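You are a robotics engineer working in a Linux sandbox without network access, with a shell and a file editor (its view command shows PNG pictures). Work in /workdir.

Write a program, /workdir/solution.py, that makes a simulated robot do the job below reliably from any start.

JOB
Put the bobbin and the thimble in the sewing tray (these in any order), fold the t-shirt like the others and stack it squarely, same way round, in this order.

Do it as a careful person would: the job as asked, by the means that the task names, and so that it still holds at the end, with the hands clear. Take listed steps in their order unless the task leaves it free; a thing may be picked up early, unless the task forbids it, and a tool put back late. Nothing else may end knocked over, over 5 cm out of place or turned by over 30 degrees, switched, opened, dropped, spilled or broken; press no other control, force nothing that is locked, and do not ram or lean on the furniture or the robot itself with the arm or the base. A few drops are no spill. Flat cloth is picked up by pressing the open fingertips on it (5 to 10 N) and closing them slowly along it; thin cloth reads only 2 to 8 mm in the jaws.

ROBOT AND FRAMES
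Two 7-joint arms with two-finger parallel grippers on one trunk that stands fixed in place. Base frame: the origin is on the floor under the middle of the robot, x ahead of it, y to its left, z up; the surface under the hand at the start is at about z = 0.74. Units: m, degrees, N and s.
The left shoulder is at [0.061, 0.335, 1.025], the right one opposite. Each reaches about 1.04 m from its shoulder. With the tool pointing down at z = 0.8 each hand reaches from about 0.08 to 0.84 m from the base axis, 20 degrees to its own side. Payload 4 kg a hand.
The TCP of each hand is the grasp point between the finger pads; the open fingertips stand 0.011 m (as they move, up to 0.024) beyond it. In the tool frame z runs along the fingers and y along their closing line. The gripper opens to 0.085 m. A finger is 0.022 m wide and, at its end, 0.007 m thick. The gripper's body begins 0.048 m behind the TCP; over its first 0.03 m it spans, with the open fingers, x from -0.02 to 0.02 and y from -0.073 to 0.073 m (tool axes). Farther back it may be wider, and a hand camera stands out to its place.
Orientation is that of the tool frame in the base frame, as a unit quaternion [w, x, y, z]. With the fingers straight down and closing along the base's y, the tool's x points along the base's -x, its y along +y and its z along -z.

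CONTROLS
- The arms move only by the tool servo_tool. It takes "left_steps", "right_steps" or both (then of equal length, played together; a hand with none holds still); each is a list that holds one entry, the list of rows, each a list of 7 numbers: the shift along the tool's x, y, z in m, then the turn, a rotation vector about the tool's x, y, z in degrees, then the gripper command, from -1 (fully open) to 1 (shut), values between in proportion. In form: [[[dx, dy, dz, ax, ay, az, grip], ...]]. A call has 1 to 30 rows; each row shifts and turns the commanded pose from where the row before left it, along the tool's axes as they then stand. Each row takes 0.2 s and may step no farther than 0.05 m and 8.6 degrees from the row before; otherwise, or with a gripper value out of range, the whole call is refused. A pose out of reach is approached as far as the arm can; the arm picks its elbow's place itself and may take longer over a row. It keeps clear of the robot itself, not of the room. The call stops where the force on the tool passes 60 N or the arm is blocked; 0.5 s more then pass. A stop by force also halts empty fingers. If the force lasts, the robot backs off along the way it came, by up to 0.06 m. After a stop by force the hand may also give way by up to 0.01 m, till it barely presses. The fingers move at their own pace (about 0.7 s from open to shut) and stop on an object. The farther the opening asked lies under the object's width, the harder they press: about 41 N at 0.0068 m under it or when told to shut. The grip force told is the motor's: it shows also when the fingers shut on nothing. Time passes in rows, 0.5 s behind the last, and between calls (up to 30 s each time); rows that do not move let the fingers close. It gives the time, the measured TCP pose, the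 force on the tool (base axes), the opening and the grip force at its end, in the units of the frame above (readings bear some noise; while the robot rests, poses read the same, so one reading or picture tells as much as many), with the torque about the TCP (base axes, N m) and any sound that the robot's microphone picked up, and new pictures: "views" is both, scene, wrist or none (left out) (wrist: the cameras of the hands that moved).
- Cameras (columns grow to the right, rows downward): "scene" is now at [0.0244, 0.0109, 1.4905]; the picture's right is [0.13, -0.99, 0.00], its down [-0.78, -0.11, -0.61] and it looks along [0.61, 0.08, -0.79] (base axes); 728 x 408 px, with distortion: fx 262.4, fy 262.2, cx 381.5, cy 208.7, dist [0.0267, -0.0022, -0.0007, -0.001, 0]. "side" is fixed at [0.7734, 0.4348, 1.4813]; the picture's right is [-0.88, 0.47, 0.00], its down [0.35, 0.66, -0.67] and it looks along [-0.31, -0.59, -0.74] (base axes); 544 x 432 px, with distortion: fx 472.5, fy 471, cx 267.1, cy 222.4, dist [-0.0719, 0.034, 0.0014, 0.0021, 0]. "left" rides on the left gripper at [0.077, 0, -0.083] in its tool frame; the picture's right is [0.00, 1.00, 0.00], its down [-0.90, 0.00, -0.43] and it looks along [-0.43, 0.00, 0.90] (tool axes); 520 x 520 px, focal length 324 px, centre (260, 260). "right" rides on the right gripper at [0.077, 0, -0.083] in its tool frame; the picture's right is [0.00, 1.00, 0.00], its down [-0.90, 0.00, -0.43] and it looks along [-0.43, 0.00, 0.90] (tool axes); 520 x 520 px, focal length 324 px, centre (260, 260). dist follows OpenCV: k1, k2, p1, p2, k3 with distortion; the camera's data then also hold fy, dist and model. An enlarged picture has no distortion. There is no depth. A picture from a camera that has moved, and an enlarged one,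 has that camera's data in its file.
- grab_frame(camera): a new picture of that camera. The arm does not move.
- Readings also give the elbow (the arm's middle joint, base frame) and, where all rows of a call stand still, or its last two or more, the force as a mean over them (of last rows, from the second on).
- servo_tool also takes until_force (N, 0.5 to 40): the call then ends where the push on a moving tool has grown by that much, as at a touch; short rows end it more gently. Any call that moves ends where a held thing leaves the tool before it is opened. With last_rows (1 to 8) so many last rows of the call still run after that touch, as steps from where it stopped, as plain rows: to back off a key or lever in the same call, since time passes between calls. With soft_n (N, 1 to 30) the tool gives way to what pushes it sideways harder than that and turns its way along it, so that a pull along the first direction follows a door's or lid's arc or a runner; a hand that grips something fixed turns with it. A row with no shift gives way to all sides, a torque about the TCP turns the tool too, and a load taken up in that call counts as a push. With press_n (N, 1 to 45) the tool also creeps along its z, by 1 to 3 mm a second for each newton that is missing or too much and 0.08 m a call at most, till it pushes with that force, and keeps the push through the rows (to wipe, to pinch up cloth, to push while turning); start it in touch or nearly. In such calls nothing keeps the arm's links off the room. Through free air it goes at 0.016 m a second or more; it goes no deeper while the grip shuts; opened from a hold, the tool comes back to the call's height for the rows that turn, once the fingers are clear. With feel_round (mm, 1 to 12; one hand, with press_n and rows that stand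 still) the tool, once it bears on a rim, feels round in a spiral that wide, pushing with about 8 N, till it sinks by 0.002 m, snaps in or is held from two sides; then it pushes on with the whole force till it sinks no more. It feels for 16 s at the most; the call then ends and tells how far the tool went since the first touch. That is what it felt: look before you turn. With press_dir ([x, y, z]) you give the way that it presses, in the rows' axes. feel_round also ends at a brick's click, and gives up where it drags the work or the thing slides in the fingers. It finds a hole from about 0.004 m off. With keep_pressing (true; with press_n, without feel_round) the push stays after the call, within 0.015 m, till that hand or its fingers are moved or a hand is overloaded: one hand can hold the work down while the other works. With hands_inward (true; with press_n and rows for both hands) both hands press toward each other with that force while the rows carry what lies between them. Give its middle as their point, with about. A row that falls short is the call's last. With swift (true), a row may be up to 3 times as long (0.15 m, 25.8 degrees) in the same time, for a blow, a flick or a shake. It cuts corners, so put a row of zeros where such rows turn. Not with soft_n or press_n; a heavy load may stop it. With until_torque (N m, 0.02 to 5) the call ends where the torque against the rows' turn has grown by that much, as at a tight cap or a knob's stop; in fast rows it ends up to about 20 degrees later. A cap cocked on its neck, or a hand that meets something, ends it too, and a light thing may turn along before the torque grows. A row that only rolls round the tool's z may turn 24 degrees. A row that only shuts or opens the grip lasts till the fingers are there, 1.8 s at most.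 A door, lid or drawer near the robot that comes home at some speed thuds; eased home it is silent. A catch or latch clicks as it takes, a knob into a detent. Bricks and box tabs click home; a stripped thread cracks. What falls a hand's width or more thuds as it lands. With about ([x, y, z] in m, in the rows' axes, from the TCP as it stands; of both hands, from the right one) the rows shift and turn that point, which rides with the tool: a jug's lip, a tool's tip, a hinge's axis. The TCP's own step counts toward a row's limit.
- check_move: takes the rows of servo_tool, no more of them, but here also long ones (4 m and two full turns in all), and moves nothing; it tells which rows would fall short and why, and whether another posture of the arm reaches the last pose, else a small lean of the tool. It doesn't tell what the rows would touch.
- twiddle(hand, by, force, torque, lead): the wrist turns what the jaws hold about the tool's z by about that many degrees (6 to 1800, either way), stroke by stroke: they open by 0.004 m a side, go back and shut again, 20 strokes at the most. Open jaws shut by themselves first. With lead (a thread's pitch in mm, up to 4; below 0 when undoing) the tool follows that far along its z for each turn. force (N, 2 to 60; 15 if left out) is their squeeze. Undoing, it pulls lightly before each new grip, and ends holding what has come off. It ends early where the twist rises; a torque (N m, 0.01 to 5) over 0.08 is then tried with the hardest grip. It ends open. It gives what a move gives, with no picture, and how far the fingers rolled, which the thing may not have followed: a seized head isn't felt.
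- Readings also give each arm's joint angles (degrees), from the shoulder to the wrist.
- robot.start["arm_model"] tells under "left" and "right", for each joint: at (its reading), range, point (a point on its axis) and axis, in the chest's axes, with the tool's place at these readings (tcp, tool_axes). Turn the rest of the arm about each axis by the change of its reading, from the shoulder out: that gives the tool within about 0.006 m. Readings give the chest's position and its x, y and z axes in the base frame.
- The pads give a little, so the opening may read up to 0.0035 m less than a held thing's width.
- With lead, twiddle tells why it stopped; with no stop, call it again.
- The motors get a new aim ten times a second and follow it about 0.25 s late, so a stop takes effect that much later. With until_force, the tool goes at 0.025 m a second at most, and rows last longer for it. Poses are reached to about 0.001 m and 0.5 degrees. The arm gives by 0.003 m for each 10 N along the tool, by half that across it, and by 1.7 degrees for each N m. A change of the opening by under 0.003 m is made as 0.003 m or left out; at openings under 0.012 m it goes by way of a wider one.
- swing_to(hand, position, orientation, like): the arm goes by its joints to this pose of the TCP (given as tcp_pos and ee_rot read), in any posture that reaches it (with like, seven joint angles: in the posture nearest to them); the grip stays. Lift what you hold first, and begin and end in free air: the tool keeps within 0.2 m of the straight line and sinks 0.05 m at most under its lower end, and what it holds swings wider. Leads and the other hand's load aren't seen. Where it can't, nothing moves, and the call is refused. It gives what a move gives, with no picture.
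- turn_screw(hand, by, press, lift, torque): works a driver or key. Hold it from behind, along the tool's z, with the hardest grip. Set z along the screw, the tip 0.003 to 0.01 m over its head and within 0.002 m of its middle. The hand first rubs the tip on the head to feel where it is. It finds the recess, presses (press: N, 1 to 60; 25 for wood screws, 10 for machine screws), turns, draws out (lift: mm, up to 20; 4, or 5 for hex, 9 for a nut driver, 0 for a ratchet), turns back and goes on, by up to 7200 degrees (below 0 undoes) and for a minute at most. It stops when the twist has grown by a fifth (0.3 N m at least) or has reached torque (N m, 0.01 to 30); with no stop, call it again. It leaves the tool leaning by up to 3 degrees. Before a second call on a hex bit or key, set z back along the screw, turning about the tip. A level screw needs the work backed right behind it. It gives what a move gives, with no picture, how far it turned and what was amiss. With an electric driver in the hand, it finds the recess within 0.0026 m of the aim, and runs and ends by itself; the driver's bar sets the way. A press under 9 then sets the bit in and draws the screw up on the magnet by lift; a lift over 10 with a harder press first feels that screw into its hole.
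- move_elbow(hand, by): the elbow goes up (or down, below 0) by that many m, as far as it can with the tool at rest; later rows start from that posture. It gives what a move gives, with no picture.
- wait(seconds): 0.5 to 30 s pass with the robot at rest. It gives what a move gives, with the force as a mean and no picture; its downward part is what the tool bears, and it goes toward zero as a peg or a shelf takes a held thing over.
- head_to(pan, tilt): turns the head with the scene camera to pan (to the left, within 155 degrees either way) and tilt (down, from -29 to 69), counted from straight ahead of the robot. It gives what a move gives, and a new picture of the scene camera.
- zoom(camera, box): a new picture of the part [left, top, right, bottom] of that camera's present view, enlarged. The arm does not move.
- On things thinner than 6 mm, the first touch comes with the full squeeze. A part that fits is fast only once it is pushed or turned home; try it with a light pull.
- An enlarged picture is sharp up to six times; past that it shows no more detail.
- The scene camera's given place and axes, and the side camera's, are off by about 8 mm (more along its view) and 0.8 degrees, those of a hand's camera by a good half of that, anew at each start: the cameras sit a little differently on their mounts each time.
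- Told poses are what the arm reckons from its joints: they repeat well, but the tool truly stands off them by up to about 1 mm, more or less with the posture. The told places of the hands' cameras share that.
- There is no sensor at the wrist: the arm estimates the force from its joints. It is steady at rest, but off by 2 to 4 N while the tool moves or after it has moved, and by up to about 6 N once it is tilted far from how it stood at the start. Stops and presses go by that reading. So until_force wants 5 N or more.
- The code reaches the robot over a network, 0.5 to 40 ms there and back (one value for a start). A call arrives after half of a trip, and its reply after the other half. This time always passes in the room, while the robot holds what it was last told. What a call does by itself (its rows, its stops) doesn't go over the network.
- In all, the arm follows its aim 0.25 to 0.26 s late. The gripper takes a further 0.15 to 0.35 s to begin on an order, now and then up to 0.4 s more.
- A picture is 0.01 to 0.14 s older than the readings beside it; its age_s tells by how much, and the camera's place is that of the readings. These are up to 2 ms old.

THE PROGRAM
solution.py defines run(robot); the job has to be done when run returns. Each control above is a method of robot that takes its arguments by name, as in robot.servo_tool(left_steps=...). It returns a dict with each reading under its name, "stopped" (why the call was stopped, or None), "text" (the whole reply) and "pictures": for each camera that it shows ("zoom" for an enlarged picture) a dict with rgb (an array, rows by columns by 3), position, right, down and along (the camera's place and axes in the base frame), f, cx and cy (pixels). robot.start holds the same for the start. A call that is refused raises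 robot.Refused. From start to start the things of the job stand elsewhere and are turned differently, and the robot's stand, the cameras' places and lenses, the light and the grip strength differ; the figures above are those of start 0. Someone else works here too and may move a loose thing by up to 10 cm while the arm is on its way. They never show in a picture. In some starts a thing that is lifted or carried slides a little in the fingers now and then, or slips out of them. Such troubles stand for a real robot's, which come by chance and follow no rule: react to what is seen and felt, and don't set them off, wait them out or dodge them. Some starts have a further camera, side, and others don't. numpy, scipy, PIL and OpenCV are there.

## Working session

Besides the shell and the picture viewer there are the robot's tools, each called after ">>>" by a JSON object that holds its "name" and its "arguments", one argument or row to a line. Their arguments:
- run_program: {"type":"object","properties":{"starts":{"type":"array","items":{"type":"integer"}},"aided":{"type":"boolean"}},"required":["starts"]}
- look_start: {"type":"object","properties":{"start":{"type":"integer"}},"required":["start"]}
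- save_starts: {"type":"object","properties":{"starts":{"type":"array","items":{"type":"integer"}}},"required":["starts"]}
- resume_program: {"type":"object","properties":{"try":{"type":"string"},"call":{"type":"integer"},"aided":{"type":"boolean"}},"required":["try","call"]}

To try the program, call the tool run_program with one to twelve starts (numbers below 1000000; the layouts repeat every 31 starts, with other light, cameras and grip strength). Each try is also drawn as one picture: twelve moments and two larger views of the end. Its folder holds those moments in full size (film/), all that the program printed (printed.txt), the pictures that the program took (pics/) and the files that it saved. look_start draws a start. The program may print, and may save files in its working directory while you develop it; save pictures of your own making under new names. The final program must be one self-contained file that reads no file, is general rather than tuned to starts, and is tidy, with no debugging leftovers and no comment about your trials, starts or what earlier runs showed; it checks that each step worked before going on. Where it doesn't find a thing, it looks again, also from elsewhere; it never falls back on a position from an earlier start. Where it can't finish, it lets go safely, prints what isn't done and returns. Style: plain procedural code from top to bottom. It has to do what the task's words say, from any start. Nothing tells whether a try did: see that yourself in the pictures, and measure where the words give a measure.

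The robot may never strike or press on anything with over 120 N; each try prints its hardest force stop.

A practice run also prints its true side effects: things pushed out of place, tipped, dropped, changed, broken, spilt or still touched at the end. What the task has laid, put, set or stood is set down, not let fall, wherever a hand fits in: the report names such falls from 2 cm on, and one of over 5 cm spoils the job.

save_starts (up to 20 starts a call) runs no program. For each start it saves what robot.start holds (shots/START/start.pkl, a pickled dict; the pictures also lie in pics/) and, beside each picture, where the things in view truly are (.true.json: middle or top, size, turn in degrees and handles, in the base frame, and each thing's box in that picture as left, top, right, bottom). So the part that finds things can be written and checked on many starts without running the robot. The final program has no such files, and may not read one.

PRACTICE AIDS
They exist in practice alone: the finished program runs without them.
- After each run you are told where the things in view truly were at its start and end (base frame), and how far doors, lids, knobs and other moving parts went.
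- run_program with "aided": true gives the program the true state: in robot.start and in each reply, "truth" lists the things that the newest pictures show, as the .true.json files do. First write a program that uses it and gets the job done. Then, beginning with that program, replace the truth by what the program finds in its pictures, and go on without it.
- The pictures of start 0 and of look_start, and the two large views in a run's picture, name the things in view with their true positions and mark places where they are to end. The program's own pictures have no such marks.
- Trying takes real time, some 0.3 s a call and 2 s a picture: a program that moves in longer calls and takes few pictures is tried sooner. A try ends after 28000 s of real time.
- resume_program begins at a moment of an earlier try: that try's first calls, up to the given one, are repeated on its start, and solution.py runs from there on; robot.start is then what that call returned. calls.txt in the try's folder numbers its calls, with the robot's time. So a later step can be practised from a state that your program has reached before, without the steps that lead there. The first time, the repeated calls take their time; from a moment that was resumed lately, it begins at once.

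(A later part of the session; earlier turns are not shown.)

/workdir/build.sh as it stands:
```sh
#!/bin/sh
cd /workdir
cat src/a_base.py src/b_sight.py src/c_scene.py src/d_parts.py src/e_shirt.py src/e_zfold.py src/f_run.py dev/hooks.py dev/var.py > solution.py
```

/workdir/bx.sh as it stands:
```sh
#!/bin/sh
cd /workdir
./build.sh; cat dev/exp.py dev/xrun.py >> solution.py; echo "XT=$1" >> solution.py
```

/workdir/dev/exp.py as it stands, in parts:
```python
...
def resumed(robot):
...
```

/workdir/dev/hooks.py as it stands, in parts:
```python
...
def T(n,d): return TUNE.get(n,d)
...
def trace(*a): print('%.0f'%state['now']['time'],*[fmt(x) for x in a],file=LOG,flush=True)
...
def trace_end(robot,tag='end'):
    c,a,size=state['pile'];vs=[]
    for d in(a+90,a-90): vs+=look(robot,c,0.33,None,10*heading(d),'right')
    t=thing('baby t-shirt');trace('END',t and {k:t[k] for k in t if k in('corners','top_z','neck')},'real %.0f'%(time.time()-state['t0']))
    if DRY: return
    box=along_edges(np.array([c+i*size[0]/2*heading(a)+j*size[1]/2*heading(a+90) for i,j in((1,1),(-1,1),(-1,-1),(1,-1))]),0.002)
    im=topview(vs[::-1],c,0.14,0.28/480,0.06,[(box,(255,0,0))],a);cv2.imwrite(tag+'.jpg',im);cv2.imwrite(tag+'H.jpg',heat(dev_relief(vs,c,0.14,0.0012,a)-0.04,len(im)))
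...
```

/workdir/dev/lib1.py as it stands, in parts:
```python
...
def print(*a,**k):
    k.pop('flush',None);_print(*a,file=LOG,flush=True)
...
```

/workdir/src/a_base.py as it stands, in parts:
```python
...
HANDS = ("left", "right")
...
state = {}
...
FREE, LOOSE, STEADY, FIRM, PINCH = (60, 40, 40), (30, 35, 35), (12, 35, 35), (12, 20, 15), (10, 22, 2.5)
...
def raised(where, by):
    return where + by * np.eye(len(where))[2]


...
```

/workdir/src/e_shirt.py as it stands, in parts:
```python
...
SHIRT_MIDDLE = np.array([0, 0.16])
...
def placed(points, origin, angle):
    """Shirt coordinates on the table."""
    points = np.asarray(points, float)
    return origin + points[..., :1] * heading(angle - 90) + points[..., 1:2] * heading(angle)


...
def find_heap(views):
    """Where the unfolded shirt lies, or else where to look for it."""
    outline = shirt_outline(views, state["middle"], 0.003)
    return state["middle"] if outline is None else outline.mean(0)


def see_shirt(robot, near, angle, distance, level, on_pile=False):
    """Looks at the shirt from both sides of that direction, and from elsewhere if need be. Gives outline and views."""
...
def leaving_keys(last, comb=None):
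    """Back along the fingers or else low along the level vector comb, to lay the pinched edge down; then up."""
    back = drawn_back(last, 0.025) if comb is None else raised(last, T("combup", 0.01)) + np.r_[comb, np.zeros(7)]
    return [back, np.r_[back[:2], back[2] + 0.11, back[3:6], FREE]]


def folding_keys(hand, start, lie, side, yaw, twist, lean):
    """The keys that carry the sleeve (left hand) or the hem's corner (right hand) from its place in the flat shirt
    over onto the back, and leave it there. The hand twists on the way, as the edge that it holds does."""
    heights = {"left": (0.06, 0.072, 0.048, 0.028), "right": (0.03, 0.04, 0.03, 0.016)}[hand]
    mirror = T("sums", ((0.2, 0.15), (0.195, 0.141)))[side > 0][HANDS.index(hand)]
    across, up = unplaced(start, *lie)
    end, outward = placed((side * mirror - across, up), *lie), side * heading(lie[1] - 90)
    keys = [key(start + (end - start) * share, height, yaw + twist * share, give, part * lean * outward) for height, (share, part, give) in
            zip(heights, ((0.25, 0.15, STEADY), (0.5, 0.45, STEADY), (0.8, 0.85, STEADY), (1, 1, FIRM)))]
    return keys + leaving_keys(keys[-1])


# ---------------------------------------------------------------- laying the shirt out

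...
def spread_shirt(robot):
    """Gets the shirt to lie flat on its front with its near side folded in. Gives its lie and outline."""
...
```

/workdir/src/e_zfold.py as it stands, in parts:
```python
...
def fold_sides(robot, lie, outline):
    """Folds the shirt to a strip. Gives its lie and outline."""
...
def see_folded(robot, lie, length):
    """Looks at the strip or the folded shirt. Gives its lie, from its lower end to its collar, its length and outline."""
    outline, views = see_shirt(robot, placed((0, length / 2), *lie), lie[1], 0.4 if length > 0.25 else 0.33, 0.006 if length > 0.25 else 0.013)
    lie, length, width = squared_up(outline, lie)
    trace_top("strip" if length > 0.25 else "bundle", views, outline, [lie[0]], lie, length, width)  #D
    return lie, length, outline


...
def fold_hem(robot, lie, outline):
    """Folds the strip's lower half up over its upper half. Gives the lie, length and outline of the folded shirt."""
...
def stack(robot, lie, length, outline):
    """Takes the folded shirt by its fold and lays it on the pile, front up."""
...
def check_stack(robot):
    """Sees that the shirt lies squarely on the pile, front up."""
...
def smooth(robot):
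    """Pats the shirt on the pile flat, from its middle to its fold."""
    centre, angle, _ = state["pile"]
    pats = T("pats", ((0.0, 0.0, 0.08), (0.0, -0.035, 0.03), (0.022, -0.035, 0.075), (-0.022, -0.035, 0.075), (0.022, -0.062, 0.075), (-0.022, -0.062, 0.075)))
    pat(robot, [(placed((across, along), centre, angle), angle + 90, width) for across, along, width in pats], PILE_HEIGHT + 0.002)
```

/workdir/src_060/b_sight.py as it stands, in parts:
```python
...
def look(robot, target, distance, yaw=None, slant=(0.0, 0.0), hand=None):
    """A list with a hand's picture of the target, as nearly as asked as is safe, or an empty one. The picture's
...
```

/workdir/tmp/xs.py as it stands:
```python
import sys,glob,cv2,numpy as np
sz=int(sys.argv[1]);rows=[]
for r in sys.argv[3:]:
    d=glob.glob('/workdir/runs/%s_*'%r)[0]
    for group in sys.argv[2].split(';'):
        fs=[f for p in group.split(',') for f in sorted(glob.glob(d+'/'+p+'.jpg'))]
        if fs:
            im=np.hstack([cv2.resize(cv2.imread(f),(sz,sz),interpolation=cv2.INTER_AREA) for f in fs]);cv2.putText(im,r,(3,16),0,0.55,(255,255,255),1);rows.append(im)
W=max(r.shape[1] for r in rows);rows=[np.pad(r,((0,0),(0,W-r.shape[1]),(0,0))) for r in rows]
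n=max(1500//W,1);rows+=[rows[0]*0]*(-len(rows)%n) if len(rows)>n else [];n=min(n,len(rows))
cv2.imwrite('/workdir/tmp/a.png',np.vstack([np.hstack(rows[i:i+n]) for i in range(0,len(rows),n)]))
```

View /workdir/tmp/a.png

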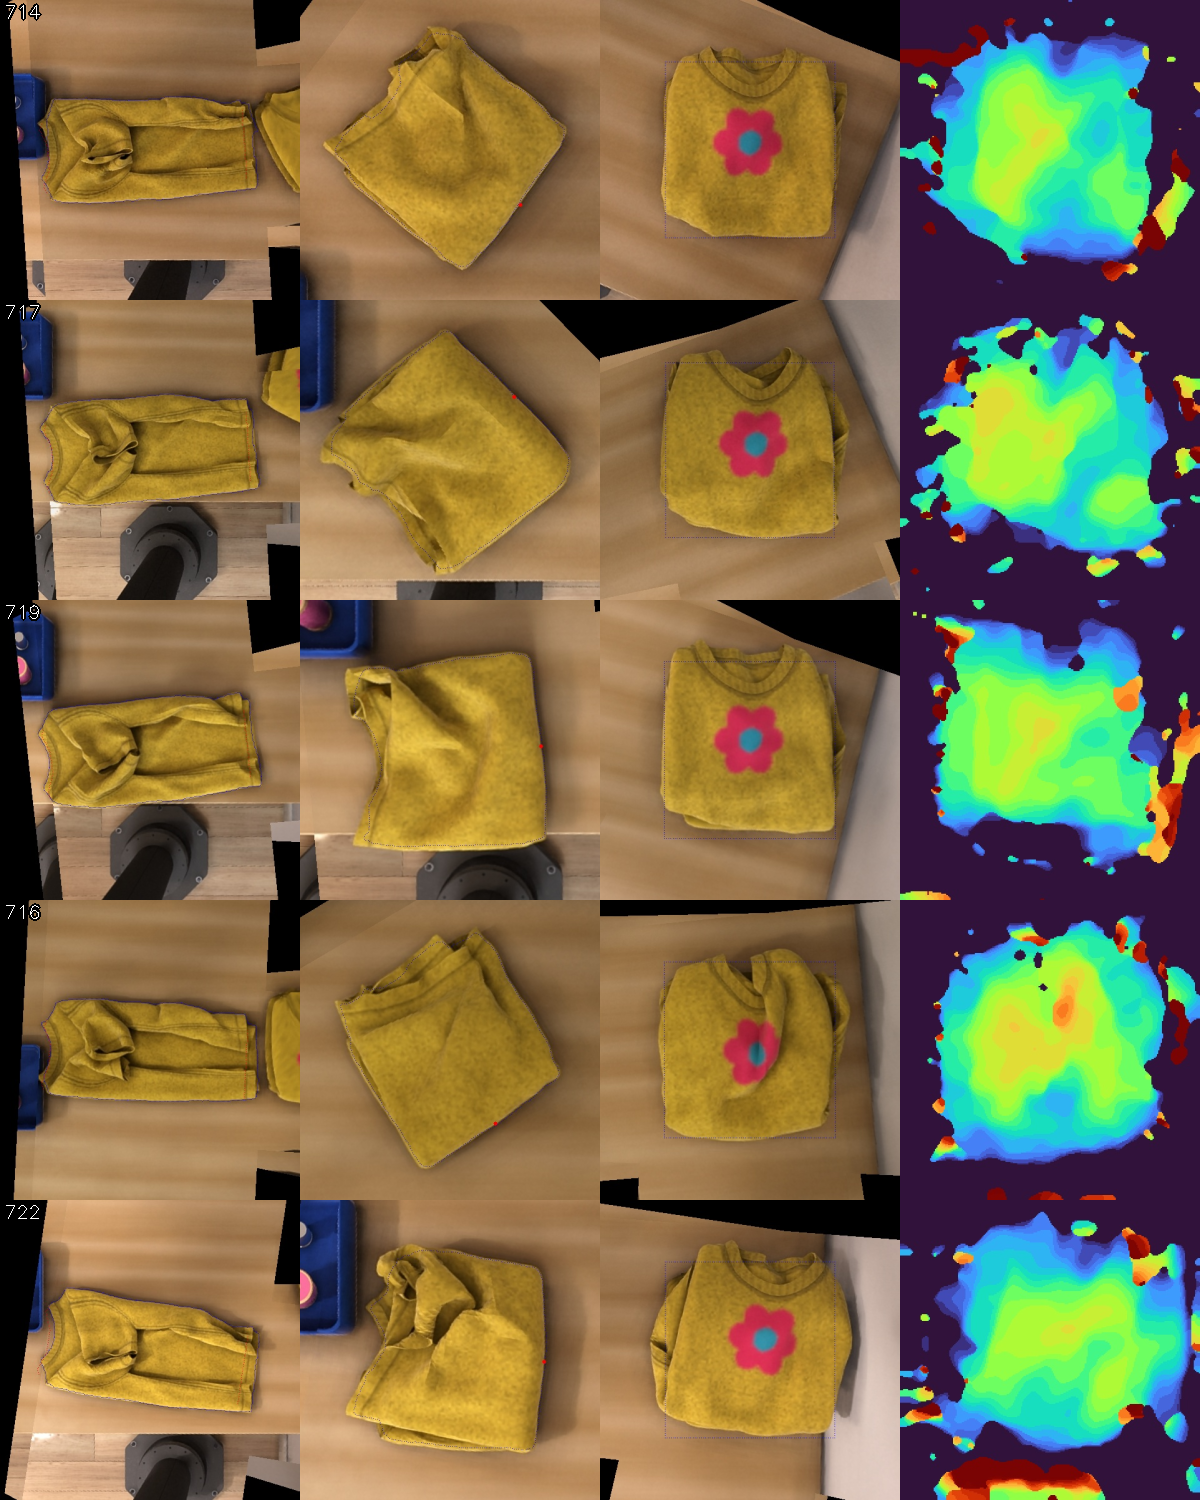

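```bash
cd /workdir && cat > tmp/nf.py <<'E'
import glob,re,sys,numpy as np
for run in sys.argv[1:]:
  for d in sorted(glob.glob('/workdir/runs/%s_start*'%run)):
    L=open(d+'/log.txt').read().splitlines()
    def W(tag):
        l=[l for l in L if re.match(r'\d+ %s '%tag,l)]
        return np.array([[float(x) for x in r.split()] for r in re.search(r'\[\[(.*)\] \[(.*)\]\]',l[0]).groups()]) if l else None
    a,b=W('side-1'),W('side1')
    if b is None: continue
    i=[k for k,l in enumerate(L) if ' route lay' in l][0];r=[l for l in L[i:i+4] if ' right ' in l][0].split()
    j=[k for k,l in enumerate(L) if ' route side' in l][0];q=[l for l in L[j:j+4] if ' right ' in l][0].split()
    p=[l.split()[-2] for l in L if ' pinch right' in l]
    print(d[-12:].replace('_start',' '),re.search(r'0\.1\d+(?=\),)',L[0]+'0.1),').group(),'n',(-a[0,[0,2,4]]*1000).astype(int),(-b[0,[0,2,4]]*1000).astype(int),'f',(b[1,[0,2,4]]*1000).astype(int),r[5],*r[11:17:2],r[16],'|',q[5],q[10],p[0])
E
python3 tmp/nf.py 045 060 061
```

```text
045 630 0.145 n [83 87 92] [72 76 81] f [77 83 96] (-321,-0,-0) (-240,-4,1) (-240,-5,-4) (-240,-20,-27) (-233,-37,-21) | (-82,0,-0) (-81,28,20) 0.0024
045 631 0.145 n [66 75 76] [47 59 63] f [76 89 90] (-158,1,0) (-75,1,-1) (-75,-6,-2) (-75,-34,-10) (-74,-32,-12) | (-73,1,-3) (-76,21,-17) 0.0025
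045 632 0.15 n [77 78 76] [57 64 65] f [79 94 84] (-329,0,0) (-265,-8,-1) (-265,-7,-1) (-265,-38,-4) (-265,-45,-4) | (-81,0,-0) (-81,12,7) 0.0025
045 639 0.145 n [75 82 83] [59 67 73] f [67 71 78] (-160,1,0) (-90,1,0) (-90,-7,-0) (-90,-38,-0) (-90,-45,-0) | (-265,-0,1) (-266,17,-21) 0.0024
045 640 0.145 n [76 78 78] [53 64 69] f [68 76 77] (-330,6,4) (-270,1,0) (-270,-7,-0) (-270,-38,-2) (-268,-42,-7) | (-86,0,-1) (-88,16,-17) 0.0024
045 641 0.145 n [73 78 78] [48 63 65] f [67 84 91] (-180,0,-0) (-130,-4,4) (-130,-10,4) (-129,-32,21) (-130,-36,25) | (-127,-1,-1) (-126,22,-31) 0.0023
045 644 0.145 n [71 78 80] [59 67 69] f [75 93 90] (-327,1,1) (-265,1,0) (-265,-7,-1) (-265,-38,-3) (-265,-45,-4) | (-82,0,-1) (-85,12,-11) 0.0024
045 645 0.15 n [69 74 74] [58 65 65] f [79 89 83] (-328,5,4) (-265,-1,-0) (-265,-7,-1) (-265,-38,-3) (-265,-45,-4) | (-263,0,-2) (-261,22,-15) 0.0024
045 647 0.145 n [61 72 76] [47 58 63] f [73 88 92] (-331,6,4) (-265,-7,-1) (-265,-7,-1) (-265,-38,-3) (-265,-45,-4) | (-262,0,-1) (-263,20,-18) 0.0028
045 648 0.145 n [78 82 83] [70 75 73] f [71 82 86] (-178,4,0) (-70,0,-0) (-70,-6,-2) (-70,-36,-13) (-70,-42,-15) | (-247,-0,0) (-247,13,22) 0.0024
045 649 0.145 n [74 81 83] [49 61 70] f [76 89 87] (-174,0,0) (-120,-2,5) (-120,-7,2) (-120,-33,20) (-120,-39,23) | (-115,-1,-2) (-114,25,-26) 0.0023Traceback (most recent call last):
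  File "/workdir/tmp/nf.py", line 13, in <module>
    print(d[-12:].replace('_start',' '),re.search(r'0\.1\d+(?=\),)',L[0]+'0.1),').group(),'n',(-a[0,[0,2,4]]*1000).astype(int),(-b[0,[0,2,4]]*1000).astype(int),'f',(b[1,[0,2,4]]*1000).astype(int),r[5],*r[11:17:2],r[16],'|',q[5],q[10],p[0])
                                        ^^^^^^^^^^^^^^^^^^^^^^^^^^^^^^^^^^^^^^^^^^^^^^^
AttributeError: 'NoneType' object has no attribute 'group'
```

```bash
cd /workdir && sed -i "s/+'0.1),')/+'0.10),')/" tmp/nf.py && python3 tmp/nf.py 060 061 | cut -c1-170
```

```text
060 700 0.10 n [66 75 82] [53 64 75] f [72 74 76] (-329,3,2) (-280,-1,0) (-280,-7,1) (-280,-37,7) (-280,-40,8) | (-99,-0,-0) (-101,19,-17) 0.0025
060 701 0.10 n [67 77 80] [51 64 70] f [78 87 85] (-335,6,3) (-270,1,0) (-270,-7,-0) (-270,-38,-0) (-270,-45,-0) | (-88,0,-0) (-91,14,-19) 0.0024
060 702 0.10 n [60 71 74] [54 65 70] f [69 87 80] (-330,6,4) (-270,1,0) (-270,-7,-0) (-270,-37,-3) (-268,-40,-10) | (-269,-0,1) (-271,16,-21) 0.0029
060 703 0.10 n [72 82 87] [64 74 79] f [70 87 93] (-180,3,-0) (-70,0,1) (-70,-6,-3) (-70,-33,-15) (-68,-30,-22) | (-68,-0,0) (-69,8,21) 0.0024
060 704 0.10 n [74 80 84] [59 68 74] f [70 84 93] (-179,0,0) (-90,1,-0) (-90,-7,-0) (-90,-38,0) (-90,-45,0) | (-89,-0,0) (-93,14,-21) 0.0023
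060 705 0.10 n [78 85 88] [47 66 76] f [75 93 81] (-329,0,0) (-290,2,1) (-290,-5,1) (-290,-28,13) (-291,-28,21) | (-108,0,0) (-108,38,-20) 0.002
060 706 0.10 n [76 82 83] [67 74 75] f [72 92 90] (-326,1,0) (-265,1,0) (-265,-7,-1) (-265,-38,-4) (-265,-45,-4) | (-80,0,-1) (-83,14,-17) 0.0024
060 707 0.10 n [52 67 74] [49 59 62] f [68 89 90] (-328,5,3) (-265,0,0) (-265,-7,-1) (-265,-38,-3) (-265,-45,-4) | (-265,0,-0) (-266,19,-16) 0.0025
060 708 0.10 n [65 75 76] [45 57 63] f [79 92 94] (-320,2,2) (-235,-2,-1) (-235,-8,-4) (-235,-20,-19) (-234,-16,-25) | (-234,-0,0) (-234,20,22) 0.0023
060 710 0.10 n [76 87 90] [70 79 83] f [69 82 84] (-177,5,0) (-70,-0,-0) (-70,-6,-2) (-70,-36,-13) (-70,-42,-15) | (-67,-0,1) (-66,13,23) 0.0022
060 712 0.10 n [69 79 83] [54 65 71] f [77 88 82] (-155,3,1) (-105,0,2) (-105,-6,2) (-105,-24,17) (-106,-23,24) | (-282,2,10) (-282,39,-16) 0.0019
060 723 0.10 n [79 78 86] [49 56 62] f [64 84 93] (-138,0,0) (-59,-5,0) (-60,-6,-3) (-60,-31,-20) (-58,-31,-27) | (-80,0,-1) (-80,29,20) 0.0023
061 713 0.10 n [87 89 88] [78 80 80] f [72 84 84] (-164,4,1) (-80,0,0) (-80,-7,-1) (-80,-37,-6) (-80,-41,-7) | (-75,-0,0) (-75,14,10) 0.0025
061 714 0.10 n [78 85 88] [74 79 78] f [69 85 85] (-156,0,0) (-90,1,0) (-90,-7,-0) (-90,-38,-0) (-90,-44,-1) | (-266,0,-0) (-264,19,-16) 0.0024
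061 715 0.10 n [71 77 78] [60 66 68] f [83 87 89] (-160,0,0) (-95,1,0) (-95,-7,1) (-95,-38,4) (-95,-45,4) | (-91,-0,0) (-96,17,-16) 0.0024
061 716 0.10 n [70 76 79] [59 64 67] f [81 94 92] (-157,0,0) (-95,1,0) (-95,-7,1) (-95,-38,3) (-95,-45,4) | (-93,0,2) (-94,16,-15) 0.0023
061 717 0.10 n [77 85 87] [72 76 77] f [78 90 89] (-171,3,0) (-90,1,0) (-90,-7,-0) (-90,-38,-0) (-90,-45,-0) | (-87,0,-1) (-88,16,-17) 0.0022
061 718 0.10 n [80 83 81] [75 76 72] f [75 86 88] (-133,0,0) (-120,0,-2) (-120,-8,2) (-120,-33,19) (-120,-39,23) | (-293,1,3) (-292,16,-31) 0.0025
061 719 0.10 n [81 87 87] [72 79 78] f [81 88 87] (-161,-2,-1) (-90,1,1) (-90,-7,-0) (-90,-38,0) (-90,-45,0) | (-84,0,-1) (-88,13,-13) 0.0024
061 720 0.10 n [80 87 90] [67 77 81] f [81 83 82] (-177,2,0) (-80,1,-0) (-80,-7,-1) (-80,-38,-6) (-80,-44,-8) | (-77,-0,0) (-78,11,2) 0.0024
061 721 0.10 n [84 86 87] [69 76 79] f [70 83 80] (-327,-0,-0) (-270,-7,1) (-270,-7,-0) (-270,-38,-0) (-270,-44,-0) | (-85,0,-0) (-86,14,-1) 0.0024
061 722 0.10 n [77 86 88] [69 76 75] f [68 87 86] (-170,0,0) (-100,1,-0) (-100,-6,1) (-100,-38,7) (-100,-44,8) | (-98,0,1) (-99,16,-14) 0.0024
061 731 0.10 n [72 79 80] [64 71 75] f [82 83 77] (-148,0,0) (-99,-6,1) (-100,-7,1) (-100,-37,6) (-99,-41,8) | (-275,-0,-0) (-275,21,-19) 0.0024
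```

```bash
cd /workdir && cp dev/xrun.py dev/xrun_stack.py && cat > dev/xrun.py <<'E'


def run(robot):
    try:
        L=resumed(robot)
        import re
        num=lambda s:[float(x) for x in re.findall(r'-?\d+\.?\d*(?:e-?\d+)?',s)]
        last=lambda tag:num([l for l in L.splitlines() if re.match(r'\d+ (%s) '%tag,l)][T('which',-1)].split(' ',2)[2])
        a,b=T('from','side'),T('to','side');S=['lay','side','hem','stack'];todo=S[S.index(a):S.index(b)+1]
        if a=='lay':
            state['heap']=np.array(last('heap')[:0] or state['middle']);state['heap']=find_heap(look(robot,state['middle'],0.45,None));lie,outline=spread_shirt(robot)
        if a=='side':
            x=last('side-1');lie=(np.array(x[:2]),x[2]);outline,views=see_shirt(robot,placed(SHIRT_MIDDLE+(0.05,0),*lie),lie[1],0.4,0.004)
        if a=='hem':
            x=last('side1|strip');lie,length,outline=see_folded(robot,(np.array(x[:2]),x[2]),0.335)
        if a=='stack':
            x=last('bundle');lie,length,outline=see_folded(robot,(np.array(x[:2]),x[2]),x[3])
        if 'side' in todo: lie,outline=fold_sides(robot,lie,outline)
        if 'hem' in todo: lie,length,outline=fold_hem(robot,lie,outline)
        if 'stack' in todo:
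            stack(robot,lie,length,outline)
            if T('pre',0): trace_end(robot,'pre')
            smooth(robot);trace_end(robot);check_stack(robot)
    except Exception: trace(traceback.format_exc()); print("EXC")
E
cat > tmp/at.py <<'E'
# call numbers at the looks of runs
import sys,glob,re
for a in sys.argv[2:]:
    d='/workdir/runs/%s_start%s'%(sys.argv[1],a);C=[(int(l.split()[0]),float(l.split()[1])) for l in open(d+'/calls.txt') if l[0].isdigit()]
    o=[]
    for l in open(d+'/log.txt'):
        m=re.match(r'(\d+) (heap|side-1|side1|strip|bundle|pile moved) ',l)
        if m: o.append('%s:%d'%(m[2],max(n for n,t in C if t<=int(m[1])+0.5)))
    print(a,*o)
E
python3 tmp/at.py 061 713 714 715 716 717 718 719 720 721 722 731
python3 - <<'E'
p='/workdir/src/e_shirt.py';s=open(p).read()
s=s.replace('''    return keys + leaving_keys(keys[-1])


# ---------------------------------------------------------------- laying''','''    if hand == "right" and side > 0 and T("fcomb", 0):  #D
        return keys + [raised(keys[-1], T("fcomb", 0)[1]) + np.r_[-T("fcomb", 0)[0] * outward, np.zeros(7)], np.r_[keys[-1][:2] - T("fcomb", 0)[0] * outward, keys[-1][2] + 0.11, keys[-1][3:6], FREE]]  #D
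    return keys + leaving_keys(keys[-1])


# ---------------------------------------------------------------- laying''')
open(p,'w').write(s)
E
sh bx.sh "{'run':'061','from':'side','to':'hem','fcomb':(0.03,-0.002)}"
```

```text
713 heap:63 side-1:87 side1:108 bundle:136 pile moved:140
714 heap:57 side-1:80 side1:100 strip:115 bundle:137 pile moved:143 bundle:156
715 heap:59 side-1:83 side1:105 strip:119 bundle:139 pile moved:143 bundle:155
716 heap:57 side-1:80 side1:102 strip:117 bundle:138 pile moved:142 bundle:152
717 heap:58 side-1:82 side1:103 strip:118 bundle:142 pile moved:148
718 heap:60 side-1:84 side1:106 bundle:128 pile moved:134 bundle:148
719 heap:60 side-1:83 side1:104 bundle:126 pile moved:132
720 heap:58 side-1:82 side1:103 strip:118 bundle:141 pile moved:147
721 heap:60 side-1:84 side1:105 bundle:127 pile moved:133
722 heap:60 side-1:84 side1:105 bundle:126 pile moved:132 bundle:144
731 heap:60 side-1:84 side1:106 strip:120 bundle:141 pile moved:147
```

>>> {"name": "resume_program", "arguments": {
  "try": "061_start722",
  "call": 84
}}

```text
start 722: the program ran to its end; ended at 386 s after 62 calls; force stops 0; side effects: none; picture: runs/062_start722/film.png
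truly, at the start (base frame, m): bobbin middle [0.456, 0.015, 0.759], turned -32.0 degrees; tee tray top [0.582, 0.14, 0.744], turned 0.0 degrees; thimble middle [0.544, -0.222, 0.751], turned -56.0 degrees; baby t-shirt middle [0.693, -0.075, 0.763], its own corners (two of the hem, then the upper outer ends) [[0.737, -0.134, 0.775], [0.589, -0.104, 0.742], [0.699, 0.022, 0.741], [0.76, -0.121, 0.767]], the middle of its top edge [0.749, -0.133, 0.742], 25% lying open; reel divider middle [0.467, 0.29, 0.771], turned 0.0 degrees; end cheek middle [0.505, 0.275, 0.771], turned 0.0 degrees; folded baby t-shirt middle [0.617, -0.396, 0.77], turned -88.0 degrees; sewing tray middle [0.582, 0.14, 0.754], turned 0.0 degrees; reel divider middle [0.543, 0.29, 0.771], turned 0.0 degrees; folded baby t-shirt middle [0.625, -0.393, 0.75], turned -91.0 degrees; reel divider middle [0.581, 0.29, 0.771], turned 0.0 degrees; upright holder middle [0.562, 0.29, 0.747], turned 0.0 degrees; end cheek middle [0.619, 0.275, 0.771], turned 0.0 degrees; reel divider middle [0.657, 0.29, 0.771], turned 0.0 degrees
truly, at the end (base frame, m): bobbin middle [0.557, 0.142, 0.763], turned -2.0 degrees; tee tray top [0.582, 0.14, 0.744], turned 0.0 degrees; thimble middle [0.608, 0.141, 0.755], turned -72.0 degrees; baby t-shirt middle [0.499, -0.01, 0.753], its own corners (two of the hem, then the upper outer ends) [[0.525, 0.063, 0.748], [0.467, 0.081, 0.747], [0.507, -0.026, 0.754], [0.463, 0.008, 0.751]], the middle of its top edge [0.507, 0.072, 0.742], 28% lying open; sewing tray middle [0.582, 0.14, 0.754], turned 0.0 degrees; guide bar middle [0.435, 0.475, 0.764], turned -180.0 degrees; rod knob middle [0.467, 0.475, 0.759], turned -180.0 degrees; reel rod middle [0.499, 0.478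, 0.764], turned -180.0 degrees; rod holder middle [0.467, 0.475, 0.752], turned -90.0 degrees; reel divider middle [0.467, 0.29, 0.771], turned 0.0 degrees; end cheek middle [0.505, 0.275, 0.771], turned 0.0 degrees; reel divider middle [0.543, 0.29, 0.771], turned 0.0 degrees; reel divider middle [0.581, 0.29, 0.771], turned 0.0 degrees; end cheek middle [0.619, 0.275, 0.771], turned 0.0 degrees; upright holder middle [0.562, 0.29, 0.747], turned 0.0 degrees; reel divider middle [0.657, 0.29, 0.771], turned 0.0 degrees
```

>>> {"name": "resume_program", "arguments": {
  "try": "061_start719",
  "call": 83
}}

```text
start 719: the program ran to its end; ended at 337 s after 49 calls; force stops 0; side effects: none; picture: runs/063_start719/film.png
truly, at the start (base frame, m): bobbin middle [0.608, -0.175, 0.759], turned -174.0 degrees; tee tray top [0.632, 0.04, 0.744], turned 0.0 degrees; thimble middle [0.417, -0.244, 0.751], turned 21.0 degrees; baby t-shirt middle [0.715, -0.252, 0.763], its own corners (two of the hem, then the upper outer ends) [[0.765, -0.307, 0.775], [0.614, -0.292, 0.742], [0.711, -0.155, 0.741], [0.786, -0.291, 0.767]], the middle of its top edge [0.776, -0.305, 0.742], 25% lying open; end cheek middle [0.555, 0.175, 0.771], turned 0.0 degrees; reel divider middle [0.517, 0.19, 0.771], turned 0.0 degrees; sewing tray middle [0.632, 0.04, 0.754], turned 0.0 degrees; reel divider middle [0.593, 0.19, 0.771], turned 0.0 degrees; reel divider middle [0.631, 0.19, 0.771], turned 0.0 degrees; end cheek middle [0.669, 0.175, 0.771], turned 0.0 degrees; upright holder middle [0.612, 0.19, 0.747], turned 0.0 degrees; reel divider middle [0.707, 0.19, 0.771], turned 0.0 degrees; folded baby t-shirt middle [0.781, -0.456, 0.77], turned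 -76.0 degrees; folded baby t-shirt middle [0.788, -0.445, 0.75], turned -78.0 degrees
truly, at the end (base frame, m): bobbin middle [0.608, 0.041, 0.763], turned 156.0 degrees; tee tray top [0.632, 0.04, 0.744], turned 0.0 degrees; thimble middle [0.658, 0.042, 0.755], turned 81.0 degrees; baby t-shirt middle [0.474, -0.083, 0.754], its own corners (two of the hem, then the upper outer ends) [[0.526, 0.003, 0.756], [0.424, 0.014, 0.754], [0.493, -0.112, 0.748], [0.456, -0.08, 0.756]], the middle of its top edge [0.481, -0.002, 0.742], 29% lying open; sewing tray middle [0.632, 0.04, 0.754], turned 0.0 degrees; guide bar middle [0.486, 0.375, 0.764], turned -180.0 degrees; rod knob middle [0.517, 0.375, 0.759], turned -180.0 degrees; reel divider middle [0.517, 0.19, 0.771], turned 0.0 degrees; end cheek middle [0.555, 0.175, 0.771], turned 0.0 degrees; reel rod middle [0.55, 0.378, 0.764], turned -180.0 degrees; rod holder middle [0.517, 0.375, 0.752], turned -90.0 degrees; reel divider middle [0.593, 0.19, 0.771], turned 0.0 degrees; reel divider middle [0.631, 0.19, 0.771], turned 0.0 degrees; upright holder middle [0.612, 0.19, 0.747], turned 0.0 degrees; end cheek middle [0.669, 0.175, 0.771], turned 0.0 degrees; reel divider middle [0.707, 0.19, 0.771], turned 0.0 degrees
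```

```bash
cd /workdir && python3 tmp/xs.py 370 'side1_*,side1H_*,bundle_*,bundleH_*' 062 063; grep -h pinch runs/06[23]*/log.txt | cut -c1-120
```

```text
248 pinch left [  0.678  -0.021   0.744 226.924  -1.29   -1.06 ] 0.0036 24.8
254 pinch right [  0.556  -0.217   0.746 -97.79    0.285   2.987] 0.0036 24.7
354 pinch left [ 0.416 -0.236  0.748 -8.375  2.155 -0.388] 0.0024 24.4
359 pinch right [   0.501   -0.246    0.749 -190.223   -4.527    0.865] 0.004 24.6
240 pinch left [ 0.665 -0.061  0.745 61.181  0.13  -1.121] 0.0024 29.4
245 pinch right [  0.601  -0.289   0.744 -84.     -0.017   0.324] 0.0024 29.7
301 pinch left [  0.444  -0.331   0.748 144.003   7.042  -5.063] 0.0029 29.8
309 pinch right [   0.549   -0.31     0.746 -175.872    0.704   -0.433] 0.0031 7.3
```

View /workdir/tmp/a.png

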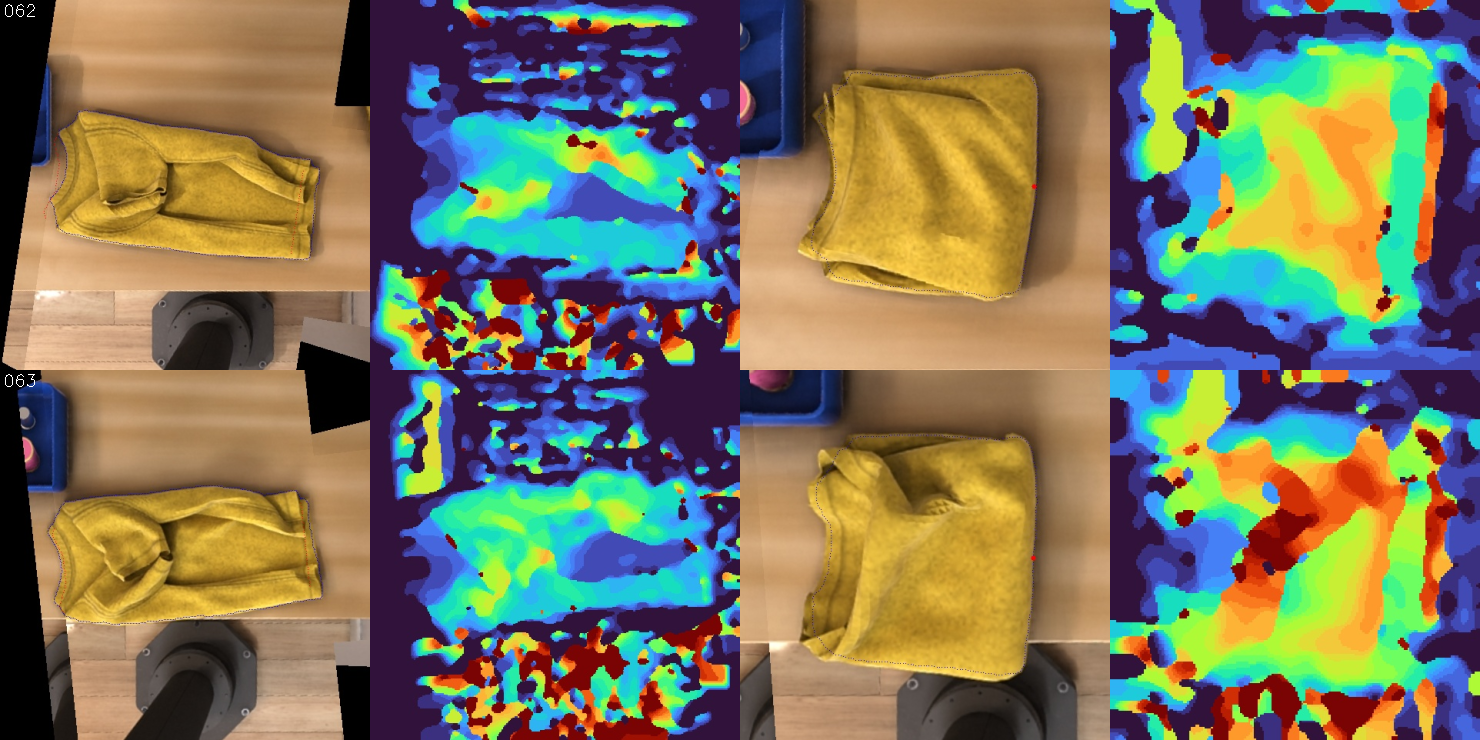

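```bash
cd /workdir && python3 - <<'E'
p='/workdir/src/e_shirt.py';s=open(p).read()
s=s.replace('''    end, outward = placed((side * mirror - across, up), *lie)''','''    up += T("ups", ((0, 0), (0, 0)))[side > 0][HANDS.index(hand)]
    end, outward = placed((side * mirror - across, up), *lie)''')
open(p,'w').write(s)
E
sh bx.sh "{'run':'061','from':'side','to':'side','ups':((0,0),(0.012,-0.007))}"
```

```text
(no output)
```

>>> {"name": "resume_program", "arguments": {
  "try": "061_start722",
  "call": 84
}}

```text
start 722: the program ran to its end; ended at 292 s after 28 calls; force stops 0; side effects: none; picture: runs/064_start722/film.png
truly, at the start (base frame, m): bobbin middle [0.456, 0.015, 0.759], turned -32.0 degrees; tee tray top [0.582, 0.14, 0.744], turned 0.0 degrees; thimble middle [0.544, -0.222, 0.751], turned -56.0 degrees; baby t-shirt middle [0.693, -0.075, 0.763], its own corners (two of the hem, then the upper outer ends) [[0.737, -0.134, 0.775], [0.589, -0.104, 0.742], [0.699, 0.022, 0.741], [0.76, -0.121, 0.767]], the middle of its top edge [0.749, -0.133, 0.742], 25% lying open; reel divider middle [0.467, 0.29, 0.771], turned 0.0 degrees; end cheek middle [0.505, 0.275, 0.771], turned 0.0 degrees; folded baby t-shirt middle [0.617, -0.396, 0.77], turned -88.0 degrees; sewing tray middle [0.582, 0.14, 0.754], turned 0.0 degrees; reel divider middle [0.543, 0.29, 0.771], turned 0.0 degrees; folded baby t-shirt middle [0.625, -0.393, 0.75], turned -91.0 degrees; reel divider middle [0.581, 0.29, 0.771], turned 0.0 degrees; upright holder middle [0.562, 0.29, 0.747], turned 0.0 degrees; end cheek middle [0.619, 0.275, 0.771], turned 0.0 degrees; reel divider middle [0.657, 0.29, 0.771], turned 0.0 degrees
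truly, at the end (base frame, m): bobbin middle [0.557, 0.142, 0.763], turned -2.0 degrees; tee tray top [0.582, 0.14, 0.744], turned 0.0 degrees; thimble middle [0.608, 0.141, 0.755], turned -72.0 degrees; baby t-shirt middle [0.485, -0.075, 0.749], its own corners (two of the hem, then the upper outer ends) [[0.498, -0.248, 0.754], [0.421, -0.241, 0.751], [0.505, -0.025, 0.754], [0.471, 0.025, 0.767]], the middle of its top edge [0.515, 0.074, 0.742], 54% lying open; guide bar middle [0.435, 0.475, 0.764], turned -180.0 degrees; rod knob middle [0.467, 0.475, 0.759], turned -180.0 degrees; reel rod middle [0.499, 0.478, 0.764], turned -180.0 degrees; rod holder middle [0.467, 0.475, 0.752], turned -90.0 degrees; reel divider middle [0.467, 0.29, 0.771], turned 0.0 degrees; end cheek middle [0.505, 0.275, 0.771], turned 0.0 degrees; reel divider middle [0.543, 0.29, 0.771], turned 0.0 degrees; sewing tray middle [0.582, 0.14, 0.754], turned 0.0 degrees; reel divider middle [0.581, 0.29, 0.771], turned 0.0 degrees; upright holder middle [0.562, 0.29, 0.747], turned 0.0 degrees; dispenser board middle [0.631, 0.475, 0.75], turned -90.0 degrees; end cheek middle [0.619, 0.275, 0.771], turned 0.0 degrees
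```

>>> {"name": "resume_program", "arguments": {
  "try": "061_start719",
  "call": 83
}}

```text
start 719: the program ran to its end; ended at 261 s after 26 calls; force stops 0; side effects: none; picture: runs/065_start719/film.png
truly, at the start (base frame, m): bobbin middle [0.608, -0.175, 0.759], turned -174.0 degrees; tee tray top [0.632, 0.04, 0.744], turned 0.0 degrees; thimble middle [0.417, -0.244, 0.751], turned 21.0 degrees; baby t-shirt middle [0.715, -0.252, 0.763], its own corners (two of the hem, then the upper outer ends) [[0.765, -0.307, 0.775], [0.614, -0.292, 0.742], [0.711, -0.155, 0.741], [0.786, -0.291, 0.767]], the middle of its top edge [0.776, -0.305, 0.742], 25% lying open; end cheek middle [0.555, 0.175, 0.771], turned 0.0 degrees; reel divider middle [0.517, 0.19, 0.771], turned 0.0 degrees; sewing tray middle [0.632, 0.04, 0.754], turned 0.0 degrees; reel divider middle [0.593, 0.19, 0.771], turned 0.0 degrees; reel divider middle [0.631, 0.19, 0.771], turned 0.0 degrees; end cheek middle [0.669, 0.175, 0.771], turned 0.0 degrees; upright holder middle [0.612, 0.19, 0.747], turned 0.0 degrees; reel divider middle [0.707, 0.19, 0.771], turned 0.0 degrees; folded baby t-shirt middle [0.781, -0.456, 0.77], turned -76.0 degrees; folded baby t-shirt middle [0.788, -0.445, 0.75], turned -78.0 degrees
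truly, at the end (base frame, m): bobbin middle [0.608, 0.041, 0.763], turned 156.0 degrees; tee tray top [0.632, 0.04, 0.744], turned 0.0 degrees; thimble middle [0.658, 0.042, 0.755], turned 81.0 degrees; baby t-shirt middle [0.487, -0.156, 0.749], its own corners (two of the hem, then the upper outer ends) [[0.527, -0.322, 0.752], [0.458, -0.331, 0.752], [0.502, -0.109, 0.749], [0.465, -0.078, 0.765]], the middle of its top edge [0.476, -0.003, 0.742], 54% lying open; guide bar middle [0.486, 0.375, 0.764], turned -180.0 degrees; rod knob middle [0.517, 0.375, 0.759], turned -180.0 degrees; reel rod middle [0.55, 0.378, 0.764], turned -180.0 degrees; rod holder middle [0.517, 0.375, 0.752], turned -90.0 degrees; sewing tray middle [0.632, 0.04, 0.754], turned 0.0 degrees; reel divider middle [0.517, 0.19, 0.771], turned 0.0 degrees; end cheek middle [0.555, 0.175, 0.771], turned 0.0 degrees; dispenser board middle [0.681, 0.375, 0.75], turned -90.0 degrees; reel divider middle [0.593, 0.19, 0.771], turned 0.0 degrees; reel divider middle [0.631, 0.19, 0.771], turned 0.0 degrees
```

```bash
cd /workdir && python3 tmp/xs.py 370 'side1_*,side1H_*' 064 065; grep -h -A1 ' side1' runs/06[45]*/log.txt | cut -c1-220
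```

```text
292 side1 (([ 0.456 -0.229] 81.64) [[-0.07  -0.073 -0.076 -0.075 -0.076 -0.074 -0.07 ] [ 0.076  0.08   0.08   0.082  0.082  0.091  0.096]]) top None
292    relief [ 4. 16. 26. 34.]
--
261 side1 (([ 0.499 -0.317] 96) [[-0.073 -0.076 -0.079 -0.077 -0.078 -0.077 -0.069] [ 0.069  0.077  0.085  0.085  0.083  0.09   0.093]]) top None
261    relief [ 4. 16. 28. 32.]
```

View /workdir/tmp/a.png

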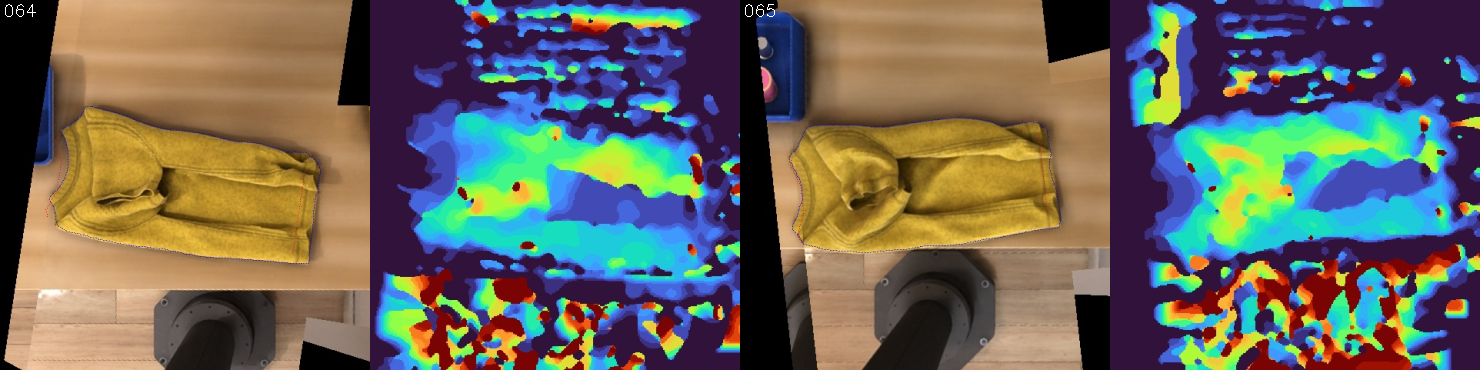

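```bash
cd /workdir && sh bx.sh "{'run':'061','from':'side','to':'hem','ups':((0,0),(0.009,-0.009)),'fcomb':(0.025,0.0),'sums':((0.2,0.15),(0.19,0.144))}"
```

```text
(no output)
```

>>> {"name": "resume_program", "arguments": {
  "try": "061_start722",
  "call": 84
}}

```text
start 722: the program ran to its end; ended at 446 s after 75 calls; force stops 0; side effects: none; picture: runs/066_start722/film.png
truly, at the start (base frame, m): bobbin middle [0.456, 0.015, 0.759], turned -32.0 degrees; tee tray top [0.582, 0.14, 0.744], turned 0.0 degrees; thimble middle [0.544, -0.222, 0.751], turned -56.0 degrees; baby t-shirt middle [0.693, -0.075, 0.763], its own corners (two of the hem, then the upper outer ends) [[0.737, -0.134, 0.775], [0.589, -0.104, 0.742], [0.699, 0.022, 0.741], [0.76, -0.121, 0.767]], the middle of its top edge [0.749, -0.133, 0.742], 25% lying open; reel divider middle [0.467, 0.29, 0.771], turned 0.0 degrees; end cheek middle [0.505, 0.275, 0.771], turned 0.0 degrees; folded baby t-shirt middle [0.617, -0.396, 0.77], turned -88.0 degrees; sewing tray middle [0.582, 0.14, 0.754], turned 0.0 degrees; reel divider middle [0.543, 0.29, 0.771], turned 0.0 degrees; folded baby t-shirt middle [0.625, -0.393, 0.75], turned -91.0 degrees; reel divider middle [0.581, 0.29, 0.771], turned 0.0 degrees; upright holder middle [0.562, 0.29, 0.747], turned 0.0 degrees; end cheek middle [0.619, 0.275, 0.771], turned 0.0 degrees; reel divider middle [0.657, 0.29, 0.771], turned 0.0 degrees
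truly, at the end (base frame, m): bobbin middle [0.557, 0.142, 0.763], turned -2.0 degrees; tee tray top [0.582, 0.14, 0.744], turned 0.0 degrees; thimble middle [0.608, 0.141, 0.755], turned -72.0 degrees; baby t-shirt middle [0.487, -0.024, 0.754], its own corners (two of the hem, then the upper outer ends) [[0.525, 0.042, 0.758], [0.457, 0.069, 0.747], [0.491, -0.037, 0.753], [0.456, 0.003, 0.754]], the middle of its top edge [0.493, 0.057, 0.742], 28% lying open; sewing tray middle [0.582, 0.14, 0.754], turned 0.0 degrees; guide bar middle [0.435, 0.475, 0.764], turned -180.0 degrees; rod knob middle [0.467, 0.475, 0.759], turned -180.0 degrees; reel rod middle [0.499, 0.478, 0.764], turned -180.0 degrees; rod holder middle [0.467, 0.475, 0.752], turned -90.0 degrees; reel divider middle [0.467, 0.29, 0.771], turned 0.0 degrees; end cheek middle [0.505, 0.275, 0.771], turned 0.0 degrees; reel divider middle [0.543, 0.29, 0.771], turned 0.0 degrees; reel divider middle [0.581, 0.29, 0.771], turned 0.0 degrees; end cheek middle [0.619, 0.275, 0.771], turned 0.0 degrees; upright holder middle [0.562, 0.29, 0.747], turned 0.0 degrees; dispenser board middle [0.631, 0.475, 0.75], turned -90.0 degrees
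```

>>> {"name": "resume_program", "arguments": {
  "try": "061_start719",
  "call": 83
}}

```text
start 719: the program ran to its end; ended at 343 s after 46 calls; force stops 0; side effects: none; picture: runs/067_start719/film.png
truly, at the start (base frame, m): bobbin middle [0.608, -0.175, 0.759], turned -174.0 degrees; tee tray top [0.632, 0.04, 0.744], turned 0.0 degrees; thimble middle [0.417, -0.244, 0.751], turned 21.0 degrees; baby t-shirt middle [0.715, -0.252, 0.763], its own corners (two of the hem, then the upper outer ends) [[0.765, -0.307, 0.775], [0.614, -0.292, 0.742], [0.711, -0.155, 0.741], [0.786, -0.291, 0.767]], the middle of its top edge [0.776, -0.305, 0.742], 25% lying open; end cheek middle [0.555, 0.175, 0.771], turned 0.0 degrees; reel divider middle [0.517, 0.19, 0.771], turned 0.0 degrees; sewing tray middle [0.632, 0.04, 0.754], turned 0.0 degrees; reel divider middle [0.593, 0.19, 0.771], turned 0.0 degrees; reel divider middle [0.631, 0.19, 0.771], turned 0.0 degrees; end cheek middle [0.669, 0.175, 0.771], turned 0.0 degrees; upright holder middle [0.612, 0.19, 0.747], turned 0.0 degrees; reel divider middle [0.707, 0.19, 0.771], turned 0.0 degrees; folded baby t-shirt middle [0.781, -0.456, 0.77], turned -76.0 degrees; folded baby t-shirt middle [0.788, -0.445, 0.75], turned -78.0 degrees
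truly, at the end (base frame, m): bobbin middle [0.608, 0.041, 0.763], turned 156.0 degrees; tee tray top [0.632, 0.04, 0.744], turned 0.0 degrees; thimble middle [0.658, 0.042, 0.755], turned 81.0 degrees; baby t-shirt middle [0.478, -0.09, 0.753], its own corners (two of the hem, then the upper outer ends) [[0.539, -0.019, 0.764], [0.421, 0.003, 0.745], [0.499, -0.116, 0.747], [0.451, -0.082, 0.756]], the middle of its top edge [0.469, -0.01, 0.742], 29% lying open; sewing tray middle [0.632, 0.04, 0.754], turned 0.0 degrees; guide bar middle [0.486, 0.375, 0.764], turned -180.0 degrees; rod knob middle [0.517, 0.375, 0.759], turned -180.0 degrees; reel divider middle [0.517, 0.19, 0.771], turned 0.0 degrees; reel rod middle [0.55, 0.378, 0.764], turned -180.0 degrees; end cheek middle [0.555, 0.175, 0.771], turned 0.0 degrees; rod holder middle [0.517, 0.375, 0.752], turned -90.0 degrees; reel divider middle [0.593, 0.19, 0.771], turned 0.0 degrees; reel divider middle [0.631, 0.19, 0.771], turned 0.0 degrees; upright holder middle [0.612, 0.19, 0.747], turned 0.0 degrees; end cheek middle [0.669, 0.175, 0.771], turned 0.0 degrees; reel divider middle [0.707, 0.19, 0.771], turned 0.0 degrees
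```

```bash
cd /workdir && python3 tmp/xs.py 370 'side1_*,side1H_*,bundle_*,bundleH_*' 066 067; grep -h -A1 ' side1' runs/06[67]*/log.txt | cut -c1-220;  grep -h -A2 'route hem' runs/06[67]*/log.txt | cut -c1-220
```

```text
275 side1 (([ 0.456 -0.229] 81.64) [[-0.068 -0.072 -0.077 -0.079 -0.079 -0.08  -0.077] [ 0.068  0.072  0.075  0.078  0.079  0.091  0.093]]) top None
275    relief [ 4. 16. 24. 32.]
--
277 side1 (([ 0.499 -0.317] 96) [[-0.073 -0.078 -0.08  -0.079 -0.08  -0.078 -0.07 ] [ 0.066  0.074  0.083  0.083  0.082  0.088  0.09 ]]) top None
277    relief [ 4. 16. 26. 34.]
349 route hem 9.056 {'left': 0, 'right': 0} real 225 (264.7 264.7)
349     left (-10,8,8) (-6,-7,1) (-1,-1,5) (-2,22,16) (-4,29,-3) (-4,32,-8) (-2,8,-16) (-1,-1,-29) (6,-2,-31) (11,10,-29)
349     right (-186,-8,-4) (-187,-10,-4) (-186,-19,-7) (-186,-6,1) (-186,-3,-1) (-185,-2,-3) (-183,-10,2) (-183,-16,-7) (-180,-11,-13) (-162,-1,-19)
--
277 route hem 7.499 {'left': 0, 'right': 0} real 95 (273.6 273.6)
277     left (2,8,-8) (1,17,-1) (4,13,-5) (6,24,2) (-1,28,15) (5,30,-9) (7,0,-30) (8,-7,-38) (7,-6,-36) (23,4,-32)
277     right (-175,-2,3) (-175,-3,2) (-175,-7,3) (-176,-8,-0) (-177,7,4) (-174,-4,-0) (-173,-10,-11) (-175,-19,-22) (-175,-17,-20) (-159,-6,-25)
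```

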